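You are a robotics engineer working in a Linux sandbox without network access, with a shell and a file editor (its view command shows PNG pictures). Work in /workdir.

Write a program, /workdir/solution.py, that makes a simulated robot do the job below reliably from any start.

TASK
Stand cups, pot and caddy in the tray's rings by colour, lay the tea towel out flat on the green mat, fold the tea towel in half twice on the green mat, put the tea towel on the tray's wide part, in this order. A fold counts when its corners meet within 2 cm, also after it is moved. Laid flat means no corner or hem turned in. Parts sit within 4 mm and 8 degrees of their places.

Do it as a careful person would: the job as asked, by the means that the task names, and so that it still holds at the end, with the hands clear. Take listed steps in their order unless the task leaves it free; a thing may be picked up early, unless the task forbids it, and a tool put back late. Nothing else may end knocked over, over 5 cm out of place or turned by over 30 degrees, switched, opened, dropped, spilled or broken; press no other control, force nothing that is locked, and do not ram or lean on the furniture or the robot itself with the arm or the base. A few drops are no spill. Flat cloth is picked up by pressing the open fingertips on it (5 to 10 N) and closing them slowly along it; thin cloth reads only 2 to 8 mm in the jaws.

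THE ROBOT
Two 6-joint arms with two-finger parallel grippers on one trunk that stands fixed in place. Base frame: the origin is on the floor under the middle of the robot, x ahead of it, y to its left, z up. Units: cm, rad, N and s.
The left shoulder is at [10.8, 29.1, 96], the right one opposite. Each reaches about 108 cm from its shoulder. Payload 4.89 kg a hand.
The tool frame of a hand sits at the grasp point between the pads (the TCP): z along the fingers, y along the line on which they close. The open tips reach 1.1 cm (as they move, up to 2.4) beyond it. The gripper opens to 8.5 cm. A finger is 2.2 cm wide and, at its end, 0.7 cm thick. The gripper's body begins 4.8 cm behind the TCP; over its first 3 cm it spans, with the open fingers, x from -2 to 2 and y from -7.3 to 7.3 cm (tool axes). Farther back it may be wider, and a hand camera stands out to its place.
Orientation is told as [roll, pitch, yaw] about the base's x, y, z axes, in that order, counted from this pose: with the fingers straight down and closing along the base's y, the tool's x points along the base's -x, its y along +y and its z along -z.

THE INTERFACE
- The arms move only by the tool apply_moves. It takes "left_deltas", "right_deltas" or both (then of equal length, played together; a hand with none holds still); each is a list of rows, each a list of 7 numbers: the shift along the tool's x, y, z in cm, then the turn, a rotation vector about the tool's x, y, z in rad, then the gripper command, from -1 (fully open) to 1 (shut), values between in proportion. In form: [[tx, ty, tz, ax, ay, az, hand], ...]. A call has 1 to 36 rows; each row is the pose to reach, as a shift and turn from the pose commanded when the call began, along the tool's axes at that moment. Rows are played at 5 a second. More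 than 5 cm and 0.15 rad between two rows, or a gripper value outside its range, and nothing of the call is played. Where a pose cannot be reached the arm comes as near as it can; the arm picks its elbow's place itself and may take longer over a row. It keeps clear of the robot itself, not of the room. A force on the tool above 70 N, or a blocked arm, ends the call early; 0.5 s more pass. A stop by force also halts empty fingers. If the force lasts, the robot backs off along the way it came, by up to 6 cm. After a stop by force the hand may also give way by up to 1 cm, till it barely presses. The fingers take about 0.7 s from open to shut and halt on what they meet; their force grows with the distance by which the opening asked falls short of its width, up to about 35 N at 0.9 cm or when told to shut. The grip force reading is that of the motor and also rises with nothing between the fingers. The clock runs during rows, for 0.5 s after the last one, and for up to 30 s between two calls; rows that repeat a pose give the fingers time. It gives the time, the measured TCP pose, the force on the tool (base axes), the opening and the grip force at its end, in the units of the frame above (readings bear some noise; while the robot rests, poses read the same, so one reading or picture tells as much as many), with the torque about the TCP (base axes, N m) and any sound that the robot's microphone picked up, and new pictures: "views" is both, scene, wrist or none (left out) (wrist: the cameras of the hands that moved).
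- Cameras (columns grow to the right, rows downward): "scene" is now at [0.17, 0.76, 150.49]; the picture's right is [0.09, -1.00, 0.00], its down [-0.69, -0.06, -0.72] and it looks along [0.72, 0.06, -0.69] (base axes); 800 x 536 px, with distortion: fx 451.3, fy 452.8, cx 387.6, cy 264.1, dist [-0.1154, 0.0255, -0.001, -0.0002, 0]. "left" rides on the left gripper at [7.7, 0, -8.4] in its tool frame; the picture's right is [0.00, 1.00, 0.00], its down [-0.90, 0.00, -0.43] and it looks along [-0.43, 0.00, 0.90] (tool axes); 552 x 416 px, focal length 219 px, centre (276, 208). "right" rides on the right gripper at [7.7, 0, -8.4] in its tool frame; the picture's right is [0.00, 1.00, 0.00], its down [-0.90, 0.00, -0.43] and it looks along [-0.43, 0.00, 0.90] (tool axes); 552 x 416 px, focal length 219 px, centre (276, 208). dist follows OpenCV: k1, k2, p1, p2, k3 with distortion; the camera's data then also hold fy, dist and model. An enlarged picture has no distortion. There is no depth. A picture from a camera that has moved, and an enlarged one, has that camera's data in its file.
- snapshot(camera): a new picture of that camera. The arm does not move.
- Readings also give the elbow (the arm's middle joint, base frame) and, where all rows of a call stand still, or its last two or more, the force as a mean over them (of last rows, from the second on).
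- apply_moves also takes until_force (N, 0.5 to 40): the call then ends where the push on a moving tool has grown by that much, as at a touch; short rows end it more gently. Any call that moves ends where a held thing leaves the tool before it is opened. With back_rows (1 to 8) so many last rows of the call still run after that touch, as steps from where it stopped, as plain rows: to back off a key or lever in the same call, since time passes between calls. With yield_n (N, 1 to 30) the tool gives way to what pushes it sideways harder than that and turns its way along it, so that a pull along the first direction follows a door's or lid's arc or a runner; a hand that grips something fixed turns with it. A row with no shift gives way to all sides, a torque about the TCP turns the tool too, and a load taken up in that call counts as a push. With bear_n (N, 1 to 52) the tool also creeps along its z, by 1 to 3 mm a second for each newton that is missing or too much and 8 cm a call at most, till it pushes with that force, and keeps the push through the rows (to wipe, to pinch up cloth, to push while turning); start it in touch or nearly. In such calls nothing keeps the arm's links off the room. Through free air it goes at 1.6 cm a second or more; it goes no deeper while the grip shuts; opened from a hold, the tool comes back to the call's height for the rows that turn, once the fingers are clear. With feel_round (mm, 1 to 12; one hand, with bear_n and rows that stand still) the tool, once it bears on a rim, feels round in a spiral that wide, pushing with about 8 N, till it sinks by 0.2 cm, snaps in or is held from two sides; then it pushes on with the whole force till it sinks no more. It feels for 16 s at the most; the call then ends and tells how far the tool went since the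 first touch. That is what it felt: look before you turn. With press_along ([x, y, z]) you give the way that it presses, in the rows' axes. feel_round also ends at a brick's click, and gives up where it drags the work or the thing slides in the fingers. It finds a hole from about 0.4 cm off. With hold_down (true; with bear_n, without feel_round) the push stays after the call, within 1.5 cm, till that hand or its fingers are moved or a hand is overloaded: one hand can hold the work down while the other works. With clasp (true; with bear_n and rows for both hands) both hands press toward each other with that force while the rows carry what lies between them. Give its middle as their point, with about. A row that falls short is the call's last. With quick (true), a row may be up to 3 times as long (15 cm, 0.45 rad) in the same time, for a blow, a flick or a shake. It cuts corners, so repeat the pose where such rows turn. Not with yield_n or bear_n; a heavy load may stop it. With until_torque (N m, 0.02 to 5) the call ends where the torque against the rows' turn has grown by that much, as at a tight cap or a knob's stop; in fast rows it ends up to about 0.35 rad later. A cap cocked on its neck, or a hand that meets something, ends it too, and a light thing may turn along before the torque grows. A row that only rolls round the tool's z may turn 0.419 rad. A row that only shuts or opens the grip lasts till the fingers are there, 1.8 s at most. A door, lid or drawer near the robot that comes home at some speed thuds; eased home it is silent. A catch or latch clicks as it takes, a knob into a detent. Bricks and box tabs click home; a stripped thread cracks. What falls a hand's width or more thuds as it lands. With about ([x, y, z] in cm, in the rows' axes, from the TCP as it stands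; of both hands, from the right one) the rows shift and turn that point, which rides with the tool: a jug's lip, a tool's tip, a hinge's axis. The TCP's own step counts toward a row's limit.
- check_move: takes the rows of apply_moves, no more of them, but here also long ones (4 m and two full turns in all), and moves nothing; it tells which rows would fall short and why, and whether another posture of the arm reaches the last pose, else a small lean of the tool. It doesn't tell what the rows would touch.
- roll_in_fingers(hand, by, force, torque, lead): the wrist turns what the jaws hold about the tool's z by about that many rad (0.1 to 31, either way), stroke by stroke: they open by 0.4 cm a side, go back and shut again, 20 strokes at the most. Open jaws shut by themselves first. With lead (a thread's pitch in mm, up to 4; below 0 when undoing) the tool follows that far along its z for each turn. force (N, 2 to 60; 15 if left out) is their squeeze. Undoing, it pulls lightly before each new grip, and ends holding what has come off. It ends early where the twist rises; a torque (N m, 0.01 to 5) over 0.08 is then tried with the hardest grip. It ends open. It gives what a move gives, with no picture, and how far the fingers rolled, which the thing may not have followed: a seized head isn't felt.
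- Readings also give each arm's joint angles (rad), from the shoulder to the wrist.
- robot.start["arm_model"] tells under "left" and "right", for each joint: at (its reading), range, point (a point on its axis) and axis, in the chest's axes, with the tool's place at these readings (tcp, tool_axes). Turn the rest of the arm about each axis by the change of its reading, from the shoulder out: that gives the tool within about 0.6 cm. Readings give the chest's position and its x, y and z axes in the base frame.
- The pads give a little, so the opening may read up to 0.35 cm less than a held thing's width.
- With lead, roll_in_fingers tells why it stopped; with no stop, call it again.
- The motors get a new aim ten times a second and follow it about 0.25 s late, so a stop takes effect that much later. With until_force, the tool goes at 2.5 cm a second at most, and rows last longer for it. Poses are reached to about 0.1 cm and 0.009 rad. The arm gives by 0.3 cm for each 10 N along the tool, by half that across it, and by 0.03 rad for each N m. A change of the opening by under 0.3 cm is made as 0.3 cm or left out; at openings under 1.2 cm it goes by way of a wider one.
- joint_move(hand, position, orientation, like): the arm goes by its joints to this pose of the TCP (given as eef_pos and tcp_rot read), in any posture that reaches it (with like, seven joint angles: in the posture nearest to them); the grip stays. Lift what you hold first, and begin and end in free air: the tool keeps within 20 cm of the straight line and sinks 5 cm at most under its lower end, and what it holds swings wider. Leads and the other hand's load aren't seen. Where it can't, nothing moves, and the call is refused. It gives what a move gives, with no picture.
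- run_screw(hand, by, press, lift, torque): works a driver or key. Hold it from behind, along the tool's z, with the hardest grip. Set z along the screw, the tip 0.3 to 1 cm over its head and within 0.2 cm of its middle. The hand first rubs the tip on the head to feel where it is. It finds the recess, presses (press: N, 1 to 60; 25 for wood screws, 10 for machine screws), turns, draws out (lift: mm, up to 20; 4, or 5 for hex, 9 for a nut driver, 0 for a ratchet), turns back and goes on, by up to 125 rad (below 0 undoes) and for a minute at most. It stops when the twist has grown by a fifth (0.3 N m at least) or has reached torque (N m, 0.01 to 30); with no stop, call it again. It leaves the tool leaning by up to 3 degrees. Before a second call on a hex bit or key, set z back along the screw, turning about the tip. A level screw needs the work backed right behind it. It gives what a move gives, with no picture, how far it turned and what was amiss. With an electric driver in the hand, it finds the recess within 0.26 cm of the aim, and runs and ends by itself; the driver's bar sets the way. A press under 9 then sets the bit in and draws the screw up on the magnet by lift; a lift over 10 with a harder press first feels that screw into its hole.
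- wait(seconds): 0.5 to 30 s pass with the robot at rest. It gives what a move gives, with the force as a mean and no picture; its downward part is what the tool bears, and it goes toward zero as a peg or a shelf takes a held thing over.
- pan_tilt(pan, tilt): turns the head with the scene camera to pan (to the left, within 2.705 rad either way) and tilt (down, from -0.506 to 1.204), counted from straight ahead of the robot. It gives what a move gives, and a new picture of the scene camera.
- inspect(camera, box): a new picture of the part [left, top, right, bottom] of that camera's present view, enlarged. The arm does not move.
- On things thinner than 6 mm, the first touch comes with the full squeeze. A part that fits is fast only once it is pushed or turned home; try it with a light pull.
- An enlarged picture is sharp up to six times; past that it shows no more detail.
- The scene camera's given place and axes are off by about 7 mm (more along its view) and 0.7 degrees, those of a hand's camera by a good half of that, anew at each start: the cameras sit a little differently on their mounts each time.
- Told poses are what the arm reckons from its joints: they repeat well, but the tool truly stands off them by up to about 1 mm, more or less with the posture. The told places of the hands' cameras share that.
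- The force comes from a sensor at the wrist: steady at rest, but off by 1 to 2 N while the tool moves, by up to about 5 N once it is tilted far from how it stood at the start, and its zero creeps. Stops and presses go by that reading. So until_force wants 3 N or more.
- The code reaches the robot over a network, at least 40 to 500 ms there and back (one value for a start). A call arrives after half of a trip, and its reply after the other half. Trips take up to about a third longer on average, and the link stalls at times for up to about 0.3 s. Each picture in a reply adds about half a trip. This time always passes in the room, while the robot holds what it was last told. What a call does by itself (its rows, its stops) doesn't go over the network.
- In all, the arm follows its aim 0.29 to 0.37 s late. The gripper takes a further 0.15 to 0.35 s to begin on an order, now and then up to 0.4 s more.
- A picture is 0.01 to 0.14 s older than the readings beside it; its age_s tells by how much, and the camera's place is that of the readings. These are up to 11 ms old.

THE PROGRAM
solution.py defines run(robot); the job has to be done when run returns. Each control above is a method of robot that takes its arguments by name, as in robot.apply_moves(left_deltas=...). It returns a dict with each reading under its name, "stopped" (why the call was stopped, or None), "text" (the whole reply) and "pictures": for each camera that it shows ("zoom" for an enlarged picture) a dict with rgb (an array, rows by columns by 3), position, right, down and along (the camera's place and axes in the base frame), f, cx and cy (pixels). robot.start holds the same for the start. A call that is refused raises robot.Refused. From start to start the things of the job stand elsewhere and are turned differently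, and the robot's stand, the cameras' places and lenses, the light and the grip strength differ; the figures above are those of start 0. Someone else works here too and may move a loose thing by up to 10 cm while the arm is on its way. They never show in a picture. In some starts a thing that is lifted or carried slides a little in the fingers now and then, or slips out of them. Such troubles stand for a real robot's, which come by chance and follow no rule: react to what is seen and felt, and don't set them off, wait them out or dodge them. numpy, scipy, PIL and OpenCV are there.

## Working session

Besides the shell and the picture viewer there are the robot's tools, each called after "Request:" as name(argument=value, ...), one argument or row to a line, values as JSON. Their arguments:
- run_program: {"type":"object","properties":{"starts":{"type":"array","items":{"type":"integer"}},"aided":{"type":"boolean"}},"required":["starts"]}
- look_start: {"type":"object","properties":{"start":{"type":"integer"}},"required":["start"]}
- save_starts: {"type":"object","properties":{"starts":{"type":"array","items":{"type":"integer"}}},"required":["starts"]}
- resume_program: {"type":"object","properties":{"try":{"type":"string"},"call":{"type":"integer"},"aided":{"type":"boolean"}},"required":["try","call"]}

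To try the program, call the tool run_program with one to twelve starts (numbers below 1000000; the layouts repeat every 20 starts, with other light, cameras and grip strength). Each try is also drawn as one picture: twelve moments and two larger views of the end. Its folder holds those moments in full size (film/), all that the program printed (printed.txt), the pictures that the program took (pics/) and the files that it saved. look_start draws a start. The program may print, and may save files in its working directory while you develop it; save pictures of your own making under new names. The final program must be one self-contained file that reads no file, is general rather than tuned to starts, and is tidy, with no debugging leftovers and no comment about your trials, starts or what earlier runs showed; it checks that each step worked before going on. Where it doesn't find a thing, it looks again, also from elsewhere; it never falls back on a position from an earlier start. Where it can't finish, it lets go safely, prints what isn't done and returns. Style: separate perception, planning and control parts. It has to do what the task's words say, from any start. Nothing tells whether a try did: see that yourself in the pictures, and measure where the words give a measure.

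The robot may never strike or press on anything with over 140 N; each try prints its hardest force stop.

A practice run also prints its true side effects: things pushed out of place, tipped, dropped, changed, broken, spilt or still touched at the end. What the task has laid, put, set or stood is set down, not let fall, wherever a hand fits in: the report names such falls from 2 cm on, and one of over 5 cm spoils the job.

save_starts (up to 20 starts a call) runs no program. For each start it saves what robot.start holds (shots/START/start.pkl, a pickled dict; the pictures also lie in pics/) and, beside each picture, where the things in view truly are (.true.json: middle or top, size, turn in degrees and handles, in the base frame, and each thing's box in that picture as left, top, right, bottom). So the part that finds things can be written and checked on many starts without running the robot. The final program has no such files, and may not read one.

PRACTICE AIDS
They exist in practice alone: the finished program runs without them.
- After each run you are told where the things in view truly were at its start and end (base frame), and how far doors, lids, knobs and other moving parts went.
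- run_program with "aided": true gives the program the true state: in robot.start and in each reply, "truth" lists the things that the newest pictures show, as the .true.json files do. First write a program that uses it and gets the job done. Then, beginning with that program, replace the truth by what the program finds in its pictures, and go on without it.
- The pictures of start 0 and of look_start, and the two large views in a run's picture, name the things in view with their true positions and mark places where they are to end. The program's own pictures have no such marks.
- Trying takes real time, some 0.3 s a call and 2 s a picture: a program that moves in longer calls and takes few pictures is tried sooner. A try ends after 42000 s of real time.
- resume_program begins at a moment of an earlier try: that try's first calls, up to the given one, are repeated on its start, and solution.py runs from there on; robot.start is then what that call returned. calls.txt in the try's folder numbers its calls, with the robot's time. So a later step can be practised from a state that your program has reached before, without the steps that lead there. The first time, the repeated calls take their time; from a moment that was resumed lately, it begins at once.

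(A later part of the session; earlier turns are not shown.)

```bash
cd /workdir; cat src/60_rig.py src/62_cloth.py src/70_table.py
```

```text
# ======================================================================================
# Control: arms, grippers and cameras
# ======================================================================================

BRISK, STEADY, GENTLE = 4.8, 3.0, 1.0
PARKED = {"left": Pose([48.0, 62.0, 104.0]), "right": Pose([50.0, -50.0, 104.0])}


class Rig:
    """The robot, commanded in poses of the base frame. Paces are in cm a row."""

    def __init__(self, robot):
        self.robot, self.reply = robot, robot.start
        self.arms = {hand: Arm(robot.start, hand) for hand in HANDS}
        self.asked = {hand: min(FULLY_OPEN, self.opening(hand)) for hand in HANDS}
        self.lenses = dict(robot.start["pictures"])
        self.mounts = {camera: np.zeros(6) for camera in self.lenses}
        self.whites = {camera: white_of(picture["rgb"]) for camera, picture in self.lenses.items()}

    def call(self, control, **arguments):
        try:
            return getattr(self.robot, control)(**arguments)
        except self.robot.Refused as refusal:
            raise Trouble(f"{control} was refused ({refusal})") from None

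    def pose(self, hand):
        return Pose.from_readings(self.reply[hand + "_eef_pos"], self.reply[hand + "_tcp_rot"],
                                  self.arms[hand].rough_yaw(self.reply[hand + "_joint angles"]))

    def opening(self, hand):
        return self.reply[hand + "_width"]

    def force(self, hand):
        return np.array(self.reply[hand + "_ft_force"], float)

    def tip(self, hand):
        return self.pose(hand).place_of(tip_reach(self.opening(hand)) * UP)

    @staticmethod
    def row(base, pose, opening):
        return [*map(float, (pose.position - base.position) @ base.axes),
                *map(float, Rotation.from_matrix(base.axes.T @ pose.axes).as_rotvec()),
                float(1 - 2 * opening / FULLY_OPEN)]

    def play(self, rows, **options):
        """Plays rows of poses, in as many calls as it takes; tells whether they all ran."""
        while any(rows.values()):
            bases = {hand: self.pose(hand) for hand in rows}
            count = min(len(list(itertools.takewhile(lambda pose: bases[hand].turn_to(pose) < 2.4,
                                                     rows[hand][:36]))) for hand in rows)
            deltas = {hand + "_deltas": [self.row(bases[hand], pose, self.asked[hand])
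                                         for pose in poses[:count]] for hand, poses in rows.items()}
            self.reply = self.call("apply_moves", **deltas, **options)
            if self.reply["stopped"]:
                return False
            for hand, poses in rows.items():
                if distance(self.pose(hand).position, poses[count - 1].position) > 1.5:
                    raise Trouble(f"the {hand} arm fell short of a pose")
            rows = {hand: poses[count:] for hand, poses in rows.items()}
        return True

    def move(self, paths, pace=BRISK):
        """Moves one hand or both together along lists of poses."""
        paths = {hand: [self.pose(hand), *map(self.arms[hand].eased, path)]
                 for hand, path in paths.items()}
        if paths and not self.play(path_rows(paths, pace)):
            raise Trouble(self.reply["stopped"])

    def go(self, hand, *poses, pace=BRISK):
        self.move({hand: poses}, pace)

    def go_until_touch(self, hand, *poses, pace, force=4.0):
        """Moves along poses; tells whether the hand met something on the way."""
        return not self.play(path_rows({hand: [self.pose(hand), *poses]}, pace), until_force=force)

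    def feel_for_hole(self, hand):
        """Presses what the hand holds down and feels round until it sinks."""
        pose = self.pose(hand)
        self.play({hand: [pose] * 2}, bear_n=8.0, feel_round=5.0,
                  press_along=[*map(float, -UP @ pose.axes)])

    def preset(self, hands, opening):
        """Asks for an opening that the jaws take during the next move."""
        self.asked.update({hand: opening for hand in hands})

    def grip(self, hands, opening):
        """Sets the opening of the hands' jaws and waits for them."""
        self.preset(hands, opening)
        self.play({hand: [self.pose(hand)] for hand in hands})

    def sweep_jaws(self, hands, opening, press, lead):
        """Takes the jaws to an opening slowly and with their tips pressing down.

        With a lead other than zero, only the finger on that side moves over the ground.
        """
        for _ in range(3):
            count = round(max(abs(self.opening(hand) - opening) for hand in hands) / 0.45) + 1
            deltas = {}
            for hand in hands:
                base, first = self.pose(hand), min(self.opening(hand), FULLY_OPEN)
                steps = [first] * (5 if opening else 2) + [*np.linspace(first, opening, count), opening]
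                deltas[hand + "_deltas"] = [
                    self.row(base, base.shifted(at_height(lead, 0.0) * (max(step, 0.9) - first) / 2),
                             step * (step > 1.25)) for step in steps]
            self.reply = self.call("apply_moves", **deltas, bear_n=press)
            if not self.reply["stopped"]:
                break
        self.preset(hands, opening)

    def rise(self, hands, z, pace=STEADY):
        """Lifts the hands that are lower than z straight up to that height."""
        poses = {hand: self.pose(hand) for hand in hands}
        self.move({hand: [pose.raised_to(z)] for hand, pose in poses.items()
                   if pose.position[2] < z - 1}, pace)

    def park(self, hands):
        self.move({hand: [PARKED[hand]] for hand in hands})

    def turn_head(self, pan, tilt):
        self.reply = self.call("pan_tilt", pan=pan, tilt=tilt)
        self.lenses["scene"] = self.reply["pictures"]["scene"]

    def picture(self, camera, framing=None):
        """A new picture; enlarged round the points of framing, if they are given."""
        if framing is None:
            return self.call("snapshot", camera=camera)["pictures"][camera]
        lens = self.lenses[camera]
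        if camera in HANDS:
            pose = self.pose(camera)
            axes = zip(("right", "down", "along"), CAMERA_AXES @ pose.axes.T)
            lens = dict(lens, position=pose.place_of(CAMERA_PLACE), **dict(axes))
        pixels = View(lens, self.mounts[camera]).project(framing)[0]
        size = np.array(lens["rgb"].shape[1::-1])
        half = size / 2 * np.clip((np.ptp(pixels, axis=0) / size).max(), 0.17, 0.98)
        middle = np.clip((pixels.min(axis=0) + pixels.max(axis=0)) / 2, half, size - half)
        box = [int(round(value)) for value in (*(middle - half), *(middle + half))]
        return self.call("inspect", camera=camera, box=box)["pictures"]["zoom"]

    def look(self, camera, framing=None):
        return View(self.picture(camera, framing), self.mounts[camera], self.whites[camera],
                    self.opening(camera) if camera in HANDS else None)


# ======================================================================================
# Control: pinching, stretching, sliding and letting go of cloth
# ======================================================================================

PINCH_PRESS, SLIDE_PRESS, SPREAD_PRESS = 8.0, 5.0, 4.0


def set_fingertips_down(rig, poses, clear_z):
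    """Brings the hands by way of a clear height to just above the poses."""
    rig.rise(poses, clear_z, BRISK)
    rig.move({hand: [pose.raised_to(clear_z), pose.shifted(3.5 * UP)]
              for hand, pose in poses.items()})
    rig.move({hand: [pose.shifted(0.4 * UP)] for hand, pose in poses.items()}, GENTLE)


def take_cloth(rig, pinches, clear_z, lead=(0.0, 0.0)):
    """Presses the open fingertips on the cloth, shuts them and checks that they hold it."""
    for hand, pinch in pinches.items():
        rig.preset([hand], pinch.opening)
    set_fingertips_down(rig, {hand: pinch.pose for hand, pinch in pinches.items()}, clear_z)
    rig.sweep_jaws(pinches, 0.0, PINCH_PRESS, lead)
    if not all(holds_cloth(rig, hand) for hand in pinches):
        raise Trouble("the fingers did not catch the towel")


def smooth_out(rig, hands, opening, clear_z, lead=(0.0, 0.0)):
    """Opens the jaws while their tips press on the cloth, which undoes the pinch's ridge."""
    rig.sweep_jaws(hands, opening, SPREAD_PRESS, lead)
    rig.rise(hands, clear_z)


def holds_cloth(rig, hand):
    return rig.asked[hand] == 0.0 and 0.06 < rig.opening(hand) < 1.8


def carry_cloth(rig, paths, pace):
    rig.move(paths, pace)
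    if not all(holds_cloth(rig, hand) for hand in paths):
        raise Trouble("the towel slipped out of the fingers")


def pull_taut(rig):
    """Moves the hands apart along y until the cloth between them is taut; returns its span."""
    def span():
        return rig.tip("left")[1] - rig.tip("right")[1]

    shift = at_height(LEFTWARD * max(math.hypot(TOWEL_LENGTH, TOWEL_WIDTH) - span(), 0.0) / 2, 0.0)
    paths = {hand: [rig.pose(hand), rig.pose(hand).shifted(SIDE[hand] * shift)] for hand in HANDS}
    rig.play(path_rows(paths, 0.3), until_force=3.0)
    if not all(holds_cloth(rig, hand) for hand in HANDS):
        raise Trouble("the towel slipped out of the fingers")
    return span()


def slide_cloth(rig, slides, clear_z, pace=GENTLE):
    """Presses the open fingertips on the cloth at the first poses and slides it to the last."""
    rig.preset(slides, PINCH_OPENINGS[1])
    set_fingertips_down(rig, {hand: first for hand, (first, _) in slides.items()}, clear_z)
    rows = path_rows({hand: [first.shifted(0.4 * UP), last.shifted(0.4 * UP)]
                      for hand, (first, last) in slides.items()}, pace)
    rig.play({hand: [rig.pose(hand)] * 3 + poses for hand, poses in rows.items()}, bear_n=SLIDE_PRESS)
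    rig.rise(slides, clear_z)


def release_cloth(rig, hands, clear_z):
    """Opens the jaws and draws the fingers back along themselves, then up."""
    rig.grip(hands, 2.8)
    rig.move({hand: [pose.shifted(-5.0 * pose.axes[:, 2])]
              for hand in hands for pose in [rig.pose(hand)]}, 2.0)
    rig.rise(hands, clear_z, BRISK)


# ======================================================================================
# The job: getting to know the table
# ======================================================================================

@dataclass
class Table:
    z: float
    mat: Rectangle

    @property
    def clear_z(self):
        """The height at which a hand passes over everything on the table."""
        return self.z + 13.0

    @property
    def near_x(self):
        return self.mat.centre[0] - self.mat.width / 2

    @property
    def left_y(self):
        return self.mat.centre[1] + self.mat.length / 2

    @property
    def tray_side(self):
        """The corners of the region that holds the tray, the things and the heaped towel."""
        return self.mat.centre + (-32.0, 0.0), self.mat.centre + (32.0, 75.0)


def locate_mat(rig, variant):
    """The table with its rough height, and the head's view of it."""
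    place = ((60.0, -15.0), (68.0, -35.0), (62.0, 0.0))[variant % 3]
    rig.move({"left": [PARKED["left"]], "right": [Pose(at_height(place, 108.0))]})
    from_hand = rig.look("right")
    rig.park(HANDS)
    if variant:
        rig.turn_head(0.15 * (-1) ** variant, 0.8)
    from_head = rig.look("scene")
    z = guess_table_height(from_head, from_hand)
    mat = z and find_mat(from_head, z)
    if not mat:
        raise Trouble("the green mat was not found")
    return Table(z, mat), from_head


def touch_table(rig, table):
    """The table's exact height, felt with the fingertips on the mat."""
    def tip_at(z):
        return Pose.placing(tip_reach(3.0) * UP, at_height(table.mat.point(-0.3, 0.4), z), 0.0, (0, 0))

    rig.preset(["right"], 3.0)
    rig.go("right", tip_at(max(table.z + 15, rig.tip("right")[2] - 15)))
    if not rig.go_until_touch("right", tip_at(table.z - 10), pace=0.45):
        raise Trouble("the table was not felt under the mat")
    z = rig.tip("right")[2]
    rig.rise(["right"], z + 15)
    return z


def calibrate_cameras(rig, table, variant):
    """Finds each camera's colour cast and true mounting; returns the mat's exact outline."""
    targets = {"right": table.mat.point(-0.4, 0.45), "left": table.mat.point(0.75, 0.4)}
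    pictures = {hand: [] for hand in targets}
    rig.preset(HANDS, FULLY_OPEN)
    for standoff, yaw, tilt in ((36, 1.1, -0.15), (30, 0.4, 0.4), (44, 0.0, 0.0), (38, -1.1, -0.1)):
        rig.move({hand: [rig.arms[hand].viewpoint(at_height(target, table.z), standoff + 2 * variant,
                                                  yaw, tilt)] for hand, target in targets.items()})
        for hand in targets:
            pictures[hand].append(rig.picture(hand))
    rig.park(HANDS)
    pictures["scene"] = [rig.picture("scene", at_height(table.mat.corners(3.0), table.z))]
    mat = table.mat
    for camera, shots in pictures.items():
        opening = FULLY_OPEN if camera in HANDS else None
        white = table_white([View(shot, opening=opening) for shot in shots], mat, table.z)
        mount, mat, misfit = calibrate_mount(shots, white, opening, mat, table.z)
        if misfit > 1.0:
            raise Trouble(f"the {camera} camera does not show the mat's edges clearly")
        rig.whites[camera], rig.mounts[camera] = white, mount
    return mat


def measure_table(rig):
    """Finds the table and the mat and calibrates the cameras; from other places if need be."""
    for variant in range(4):
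        try:
            table, view = locate_mat(rig, variant)
            table.z = touch_table(rig, table)
            table.mat = find_mat(view, table.z) or table.mat
            table.mat = calibrate_cameras(rig, table, variant)
            return table
        except Trouble as trouble:
            print(f"Looking again: {trouble}.")
            rig.rise(HANDS, PARKED["right"].position[2])
    raise Trouble("the table and the mat could not be measured")
```

```bash
cd /workdir; cat src/72_tea_set.py src/74_towel.py src/76_folds.py src/90_run.py
```

```text
# ======================================================================================
# The job: cups, pot and caddy into their rings
# ======================================================================================

@dataclass
class TeaSet:
    """The tray, the kind that each ring is meant for, and the things that were found."""
    tray: Tray
    kinds: list
    things: list
    towel_spots: np.ndarray

    def seated(self, ring):
        return next((thing for thing in self.things if thing.kind is self.kinds[ring]
                     and distance(thing.foot[:2], self.tray.seat(ring)[:2]) < 0.45), None)

    @property
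    def loose(self):
        seated = [self.seated(ring) for ring in range(4)]
        return [thing for thing in self.things if thing not in seated]

    def obstacles_for(self, thing):
        return Obstacles(self.tray, [other for other in self.things if other is not thing],
                         self.towel_spots)


def view_tray_side(rig, table, variant):
    """Views of the tray's side of the table from the head and from two places of the left hand."""
    low, high = table.tray_side
    middle = at_height([(low[0] + high[0]) / 2, table.left_y + 12], table.z)
    swing = 0.35 * (0, 1, -1)[variant % 3]
    rig.park(["left"])
    views = [rig.look("scene", at_height(list(itertools.product(
        (low[0] + 4, high[0] - 2), (table.left_y - 12, table.left_y + 42))), table.z))]
    for aside, yaw in ((8.0, swing - 0.5), (-8.0, swing + 0.5)):
        rig.go("left", rig.arms["left"].viewpoint(middle + (0, aside, 0), 38.0, yaw, 0.15))
        views.append(rig.look("left"))
    return views


def survey_tea_set(rig, table, variant, known=None):
    """Finds the tray and the things. Rings that things hide keep the kinds known before."""
    views = view_tray_side(rig, table, variant)
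    tray, fit = refine_tray(views, known.tray, known.things) if known else (None, 0.0)
    tray = tray if fit > 0.5 else find_tray(views, *table.tray_side, table.z)
    kinds = tray and (known.kinds if known else ring_kinds(views, tray))
    if not kinds:
        raise Trouble("the tray and its rings were not found")
    return TeaSet(tray, kinds, find_things(views, *table.tray_side, tray),
                  stripe_spots(views[0], *table.tray_side, table.z + 2.0))


def holds_thing(rig, kind):
    return rig.asked["left"] + 0.15 < rig.opening("left") < 2 * kind.radius + 0.2


def pick_up(rig, thing, grasp, table):
    """Looks at the thing from close by, grips it and lifts it to the carrying height."""
    width, rise = 2 * thing.kind.radius, (table.z + CARRY_HEIGHT - thing.foot[2]) * UP
    rig.preset(["left"], width + PICK_GAP)
    rig.go("left", grasp.pose(thing.foot + rise))
    view = rig.look("left")
    seen = refine_thing([view], thing, 1.0)
    if seen.score < 0.25 or colour_share([view], thing.kind, seen.foot[None])[0] < 0.15:
        raise Trouble(f"the {thing.kind.name} is no longer where it was")
    thing.foot = seen.foot
    if rig.go_until_touch("left", grasp.pose(thing.foot + 5.0 * UP), grasp.pose(thing.foot),
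                          pace=0.5, force=6.0):
        raise Trouble(f"the fingers met something above the {thing.kind.name}")
    rig.grip(["left"], width - SQUEEZE)
    if not holds_thing(rig, thing.kind):
        raise Trouble(f"the {thing.kind.name} is not between the fingers")
    rig.go("left", grasp.pose(thing.foot + rise), pace=2.0)


def sight_ring(rig, tea_set, thing, grasp):
    """Updates the tray's pose from the hand's camera; returns the held foot in tool axes."""
    view, pose = rig.look("left"), rig.pose("left")
    meant = Thing(thing.kind, pose.place_of(grasp.foot_in_hand))
    held = refine_thing([view], meant, 1.3, np.array([pose.axes[:, 1], UP]))
    held = held if held.score > 0.5 else meant
    others = [other for other in tea_set.things if other is not thing]
    tray, fit = refine_tray([view], tea_set.tray, others + [held], reach=0.6)
    if fit < 0.35:
        raise Trouble("the tray is no longer where it was")
    tea_set.tray = tray
    return (held.foot - pose.position) @ pose.axes


def lower_into_ring(rig, tea_set, thing, ring, grasp):
    """Steers the held thing over its ring by sight and lowers it till it stands on the floor."""
    def over_seat(height):
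        return grasp.holding(in_hand, tea_set.tray.seat(ring) + height * UP)

    def on_floor():
        return rig.pose("left").place_of(in_hand)[2] < tea_set.tray.floor_z + 0.35

    in_hand = grasp.foot_in_hand
    rig.go("left", over_seat(CARRY_HEIGHT - Tray.FLOOR), pace=STEADY)
    in_hand = sight_ring(rig, tea_set, thing, grasp)
    for _ in range(2):
        rig.go("left", over_seat(1.9), pace=1.5)
        in_hand = sight_ring(rig, tea_set, thing, grasp)
        rig.go_until_touch("left", over_seat(1.3), over_seat(-0.7), pace=0.2)
        if not on_floor():
            rig.feel_for_hole("left")
        if on_floor() and holds_thing(rig, thing.kind):
            return tea_set.tray.seat(ring)
    raise Trouble(f"the {thing.kind.name} does not go into its ring")


def let_go_of(rig, kind):
    rig.grip(["left"], 2 * kind.radius + RELEASE_GAP)
    rig.go("left", rig.pose("left").shifted((CARRY_HEIGHT - Tray.FLOOR) * UP), pace=2.0)


def put_back(rig, thing, grasp, table):
    above = grasp.pose(at_height(thing.foot, table.z + CARRY_HEIGHT))
    rig.rise(["left"], above.position[2])
    rig.go("left", above, pace=STEADY)
    rig.go_until_touch("left", grasp.pose(thing.foot - 0.5 * UP), pace=0.4)
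    let_go_of(rig, thing.kind)


def fill_ring(rig, table, tea_set, ring):
    """Brings the handiest loose thing of the ring's kind into the ring."""
    kind, arm = tea_set.kinds[ring], rig.arms["left"]
    plans = [(*plan_carry(arm, thing, tea_set.tray.seat(ring), tea_set.obstacles_for(thing)), thing)
             for thing in tea_set.loose if thing.kind is kind]
    cost, at_pick, at_ring, thing = min(plans, key=lambda plan: plan[0], default=(math.inf,) * 4)
    if cost == math.inf:
        raise Trouble(f"no {kind.name} was found within reach")
    pick_up(rig, thing, at_pick, table)
    try:
        thing.foot = lower_into_ring(rig, tea_set, thing, ring, at_ring)
    except Trouble:
        if holds_thing(rig, kind):
            put_back(rig, thing, at_pick, table)
        raise
    let_go_of(rig, kind)


def seat_tea_set(rig, table, tea_set=None):
    """Fills the rings until a fresh look shows each thing in its own; returns that look."""
    for attempt in range(10):
        try:
            tea_set = survey_tea_set(rig, table, attempt, tea_set)
            empty = [ring for ring in ring_order(rig.arms["left"], tea_set.tray)
                     if not tea_set.seated(ring)]
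            if not empty:
                return tea_set
            for ring in empty:
                fill_ring(rig, table, tea_set, ring)
        except Trouble as trouble:
            print(f"Looking again: {trouble}.")
            rig.grip(["left"], min(max(rig.opening("left"), 2 * CUP.radius) + RELEASE_GAP, FULLY_OPEN))
        rig.rise(["left"], table.z + 22)
        rig.preset(["left"], FULLY_OPEN)
    raise Trouble("not all of the cups, pot and caddy could be stood in their rings")


# ======================================================================================
# The job: laying the towel out flat
# ======================================================================================

def flat_middle(table):
    """Where the spread towel's middle is meant to be: on the mat's near part, in easy reach."""
    return np.array([table.near_x + 4.0 + TOWEL_WIDTH / 2, table.mat.centre[1]])


def look_at_mat(rig, table):
    """The towel as the right hand's camera sees it from above the mat."""
    middle = flat_middle(table) + 1.5 * AHEAD
    rig.move({"left": [Pose([table.near_x + 5.0, table.left_y + 22.0, table.z + 24.0], -0.6)],
              "right": [rig.arms["right"].viewpoint(at_height(middle, table.z), 52.0)]})
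    frame = Rectangle(middle + 2.0 * AHEAD, LEFTWARD, table.mat.length + 4, 48.0)
    view = rig.look("right", at_height(frame.corners(), table.z))
    return TowelView(view, table.mat, table.z, is_green)


def draw_out(rig, table, hand, pinch):
    """Lifts the pinched towel till it hangs freely and draws it out across the mat."""
    other = HANDS[1 - HANDS.index(hand)]
    hang = math.hypot(TOWEL_LENGTH, TOWEL_WIDTH) - 3.0
    travel = hang + (7.0 if hand == "left" else 0.0)  # the table is free only on the tray's side
    last = np.array([table.near_x + 7.0, table.mat.centre[1] - SIDE[hand] * 20.5])
    turned = turn_between(pinch.ridge, TRAIL[hand])
    rig.rise([other], table.z + 20, BRISK)
    rig.go(other, PARKED[other])
    carry_cloth(rig, {hand: [
        pinch.at(pinch.spot, table.z + 12), pinch.at(pinch.spot, table.z + hang + 1, turned / 2),
        *(pinch.at(last + (travel - gone) * TRAIL[hand], table.z + height, turned)
          for gone, height in laying_track(hang - 1.0, travel, 1.6))]}, 4.0)
    release_cloth(rig, [hand], table.clear_z)


def fetch_towel(rig, table, tea_set, misses):
    """Brings the towel from the tray's side of the table onto the mat."""
    rig.park(HANDS)
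    spots = stripe_spots(rig.look("scene"), *table.tray_side, table.z + 2.0)
    middle = spots.mean(axis=0) if len(spots) > 3 else np.mean(table.tray_side, axis=0)
    for standoff in (46.0, 30.0):
        rig.go("left", rig.arms["left"].viewpoint(at_height(middle, table.z), standoff, 0.0, -0.2))
        spots = stripe_spots(rig.look("left"), middle - 30, middle + 30, table.z + 1.0, 0.25)
        if len(spots) < 40:
            raise Trouble("the towel was not found")
        middle = spots[spots[:, 1] > np.median(spots[:, 1])].mean(axis=0)
    pinch = plan_fetch(rig.arms["left"], spots, tea_set.obstacles_for(None), misses)
    if pinch is None:
        raise Trouble("the fingers cannot get at the towel")
    misses.places.append(pinch.spot)
    take_cloth(rig, {"left": pinch}, table.clear_z)
    draw_out(rig, table, "left", pinch)


def spread_out(rig, table, pinches, way):
    """Lifts the towel with both hands, pulls it taut and lays it out.

    Returns the way it went, or None if it turned out to be held by its diagonal. Then it is laid
    toward the robot, with its tips drawn in so that they stay on the mat.
    """
    take_cloth(rig, pinches, table.clear_z)
    hold, hang, travel, middle = Hold(pinches), TOWEL_WIDTH - 3.4, 38.0, flat_middle(table)
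    hold.span -= 1.5
    carry_cloth(rig, hold.paths(hold.lifting(middle, math.pi / 2, table.z, hang + 2.8)), 4.0)
    hold.span = pull_taut(rig) - 0.5
    by_diagonal = hold.span > TOWEL_LENGTH
    way = -AHEAD if by_diagonal else way
    stations = [(middle + (gone - travel + 16.0) * way, table.z + height, math.pi / 2)
                for gone, height in laying_track(hang, travel, 2.0, 16.0)]
    carry_cloth(rig, hold.paths(stations[:1]), STEADY)
    carry_cloth(rig, hold.paths(stations[1:]), STEADY)
    if by_diagonal:
        hold.span = TOWEL_LENGTH - 1.0
        carry_cloth(rig, hold.paths(stations[-1:]), GENTLE)
    release_cloth(rig, HANDS, table.clear_z)
    return None if by_diagonal else way


def slide_into_place(rig, table, towel, way, least):
    """Slides the towel over the mat, which also rolls out a trailing hem that is turned under."""
    goal = flat_middle(table) + TOWEL_WIDTH / 2 * way
    slide_cloth(rig, plan_slide(rig.arms, towel, way, goal[0], least, table.z), table.clear_z)


def flat_outline(towel, table, leeway):
    """The towel's outline if it lies open and handy on the mat, with nothing turned in."""
    if towel.area < 0.95 * TOWEL_AREA:
        return None
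    outline = towel.quadrangle
    lacking = max(TOWEL_WIDTH - outline.depths.min(), TOWEL_LENGTH - outline.breadths.min(),
                  outline.misfit(towel.outline))
    handy = (unit(outline.point(0, 1) - outline.point(0, -1))[1] > 0.94
             and outline.point(0, 0)[0] < flat_middle(table)[0] + 6.0)
    return outline if lacking < leeway and handy else None


def open_further(rig, table, towel, misses, ways):
    """Takes the towel on the mat by two tips if two are far enough apart, else by one.

    Returns the way in which both hands laid it out by a hem, if they did. `ways` lists that for
    the lifts so far; what has been tried several times over makes way for something else.
    """
    repeated = [way for way in ways[-2:] if way is not None]
    pinches, way = plan_spread(rig.arms, towel, table.z, misses, sum(repeated, np.zeros(2)) / 3)
    if pinches and (towel.is_open or len(ways) % 6 != 5):
        misses.places += [pinch.spot for pinch in pinches.values()]
        return spread_out(rig, table, pinches, way)
    lift = plan_lift(rig.arms, towel, table.z, misses)
    if lift is None:
        raise Trouble("no tip of the towel is within reach")
    hand, pinch = lift
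    misses.places.append(pinch.spot)
    take_cloth(rig, {hand: pinch}, table.clear_z)
    draw_out(rig, table, hand, pinch)
    return None


def free_hands(rig, table):
    """After a mishap: lets go of the towel, laying it down first if a hand has it in the air."""
    aloft = [hand for hand in HANDS if holds_cloth(rig, hand) and rig.tip(hand)[2] > table.z + 4][:1]
    release_cloth(rig, [hand for hand in HANDS if hand not in aloft and (
        holds_cloth(rig, hand) or rig.tip(hand)[2] < table.z + 6)], table.clear_z)
    for hand in aloft:
        pinch = Pinch(rig.arms[hand], rig.tip(hand)[:2], TRAIL[hand], 0.0, rig.pose(hand))
        try:
            draw_out(rig, table, hand, pinch)
        except Trouble:
            release_cloth(rig, [hand], table.clear_z)


def lay_flat(rig, table, tea_set):
    """Works on the towel until a fresh look shows it flat and square; returns its outline."""
    misses, ways, slides, pulls = Misses(), [], [], 0
    for _ in range(50):
        try:
            towel = look_at_mat(rig, table)
            outline = flat_outline(towel, table, 0.9 if len(ways) < 8 else 1.3)
            if outline and (outline.skew < 0.6 or pulls == 4):
                return outline
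            if outline:
                pulls += 1
                slide_cloth(rig, plan_squaring(rig.arms, outline, table.z), table.clear_z, 0.25)
            elif towel.area < 120:
                fetch_towel(rig, table, tea_set, misses)
            elif slides and towel.area > (0.7 if len(slides) == 3 else 0.87) * TOWEL_AREA:
                slide_into_place(rig, table, towel, slides.pop(0), 6.5)
            else:
                slides, pulls = [], 0
                ways.append(open_further(rig, table, towel, misses, ways))
                slides = [] if ways[-1] is None else [-ways[-1], ways[-1], -ways[-1]]
            misses = Misses()
        except Trouble as trouble:
            print(f"Looking again: {trouble}.")
            free_hands(rig, table)
    raise Trouble("the towel could not be laid flat")


# ======================================================================================
# The job: folding the towel and putting it on the tray
# ======================================================================================

FOLD_Y, LEANS = -8.0, [0.6, 0.6]


def check_folded(towel, length, width, leeway):
    """Makes sure that a folded towel's outline is that of layers which lie on each other."""
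    if towel.area < 0.7 * length * width:
        raise Trouble("the towel does not lie as it was folded")
    outline = towel.quadrangle
    shorter, longer = sorted((outline.depths, outline.breadths), key=sum)
    if max(*(longer - length), *(shorter - width), outline.misfit(towel.outline)) > leeway:
        raise Trouble("the folded towel's corners do not meet")


def fold_at(rig, table, pinches, last, way, bearing, hang, lean):
    """Lifts the towel by its pinched crease so that the halves hang together, and lays them out.

    The hands lean with the cloth: round a sharp bend at the fingers, the halves would shift.
    """
    hold, travel = Hold(pinches), hang + 10.5
    hold.span -= 0.2
    first = last - travel * way
    carry_cloth(rig, hold.paths(hold.lifting(first, bearing, table.z, hang + 2.8)), STEADY)
    carry_cloth(rig, hold.paths([
        (first + gone * way, table.z + height, bearing, -lean * min(gone / hang, 1.0) * way)
        for gone, height in laying_track(hang, travel, 1.0 + lean)[1:]]), 2.5)
    release_cloth(rig, HANDS, table.clear_z)


def fold_first(rig, table, flat):
    """Halves the towel's length; the crease ends on the left. Returns a new look at it."""
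    pinches = plan_crease(rig.arms, (flat.point(-1, 0), flat.point(1, 0)), table.z, 1)
    take_cloth(rig, pinches, table.clear_z)
    last = np.array([flat_middle(table)[0] - 1.5, min(FOLD_Y, table.left_y - 6.0)])  # both hands reach
    fold_at(rig, table, pinches, last, LEFTWARD, math.pi, TOWEL_LENGTH / 2 - 0.7, LEANS[0])
    towel = look_at_mat(rig, table)
    check_folded(towel, TOWEL_WIDTH, TOWEL_LENGTH / 2, 1.6)
    return towel


def pinch_both_layers(rig, table, towel):
    """Pinches the half-folded towel on its middle line, till the jaws read two folded layers."""
    for share in (0.25, 0.0, 0.5):
        (closed_end, open_end), offset = second_crease(towel)
        pinches = plan_crease(rig.arms, (closed_end, open_end + share * offset * AHEAD), table.z, 2)
        take_cloth(rig, pinches, table.clear_z)
        if all(0.3 < rig.opening(hand) < 0.8 for hand in HANDS):
            return pinches
        smooth_out(rig, HANDS, PINCH_OPENINGS[2], table.clear_z)
        towel = look_at_mat(rig, table)
        check_folded(towel, TOWEL_WIDTH, TOWEL_LENGTH / 2, 1.6)
    raise Trouble("the fingers do not get both layers of the towel")


def fold_second(rig, table, towel):
    """Halves the towel's width; the crease ends on the near side. Returns a new look at it."""
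    pinches = pinch_both_layers(rig, table, towel)
    last = np.array([table.near_x + 5.5, Hold(pinches).middle[1]])
    fold_at(rig, table, pinches, last, -AHEAD, math.pi / 2, TOWEL_WIDTH / 2 - 2.2, LEANS[1])
    towel = look_at_mat(rig, table)
    check_folded(towel, TOWEL_LENGTH / 2, TOWEL_WIDTH / 2, 2.2)
    return towel


def sight_tray(rig, table, tea_set):
    """Looks with the head whether the tray still stands where it did, and notes it if not."""
    view = rig.look("scene", at_height(tea_set.tray.footprint.corners(8.0), table.z))
    if refine_tray([view], tea_set.tray, tea_set.things)[1] < 0.35:
        tea_set.tray = find_tray([view], *table.tray_side, table.z) or tea_set.tray


def tow_onto_tray(rig, table, tea_set, packet):
    """Tows the folded towel by its closed end into the wide part and smooths the pinch out."""
    def tow(part):
        spare = opening / 2 * way_into(tea_set.tray)  # room for the move that opens the pinch
        carry_cloth(rig, {"left": [
            pinch.at(place + spare, z, bearing - angle_of(way)).shifted(-at_height(spare, 0.0))
            for place, z, bearing in towing_track(tea_set.tray, start, angle_of(way), lead)[part]]}, 2.5)

    way, opening = unit(packet.point(0, 1) - packet.point(0, -1)), PINCH_OPENINGS[4]
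    lead = packet.breadths.mean() / 2 - 2.0 - opening
    start = packet.point(0, 0) + lead * way
    pinch, _ = plan_pinch(rig.arms["left"], start + opening / 2 * way, -left_of(way), table.z + 0.3,
                          opening)
    if pinch is None:
        raise Trouble("the folded towel is out of reach")
    rig.park(["right"])
    sight_tray(rig, table, tea_set)
    take_cloth(rig, {"left": pinch}, table.clear_z, way)
    tow(slice(None, -10))
    sight_tray(rig, table, tea_set)
    tow(slice(-10, None))
    smooth_out(rig, ["left"], opening, table.clear_z, way_into(tea_set.tray))


def look_at_wide_part(rig, tray):
    place = tray.wide_part
    rig.go("left", rig.arms["left"].viewpoint(at_height(place.centre, tray.floor_z), 32.0))
    return TowelView(rig.look("left", at_height(place.corners(2.0), tray.floor_z)), place,
                     tray.floor_z, is_wood)


def fold_onto_tray(rig, table, tea_set):
    """Spreads, folds and moves the towel; begins anew if a fold or the move goes wrong."""
    for _ in range(4):
        flat = lay_flat(rig, table, tea_set)
        try:
            packet = fold_second(rig, table, fold_first(rig, table, flat))
            tow_onto_tray(rig, table, tea_set, packet.quadrangle)
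            check_folded(look_at_wide_part(rig, tea_set.tray), TOWEL_LENGTH / 2, TOWEL_WIDTH / 2, 3.0)
            return
        except Trouble as trouble:
            print(f"Beginning anew with the towel: {trouble}.")
            free_hands(rig, table)
    raise Trouble("the towel could not be folded and put on the tray")


# ======================================================================================
# The job as a whole
# ======================================================================================

def withdraw(rig):
    """Opens the jaws where they are and takes the hands up and away."""
    for hand in HANDS:
        try:
            if rig.asked[hand] < rig.opening(hand) - 0.07:
                rig.grip([hand], min(rig.opening(hand) + 2.0, FULLY_OPEN))
            rig.rise([hand], PARKED[hand].position[2] - 10.0)
            rig.park([hand])
        except Trouble as trouble:
            print(f"The {hand} hand could not be taken away: {trouble}.")


def run(robot):
    rig = Rig(robot)
    to_do = ["stand cups, pot and caddy in their rings",
             "spread the towel, fold it twice and put it on the tray",
             "make sure that cups, pot and caddy still stand in their rings"]
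    try:
        table = measure_table(rig)
        tea_set = seat_tea_set(rig, table)
        del to_do[0]
        fold_onto_tray(rig, table, tea_set)
        del to_do[0]
        seat_tea_set(rig, table, tea_set)
        print("Done.")
    except Trouble as trouble:
        print(f"Stopped: {trouble}. Not done: {'; '.join(to_do)}.")
    withdraw(rig)
```

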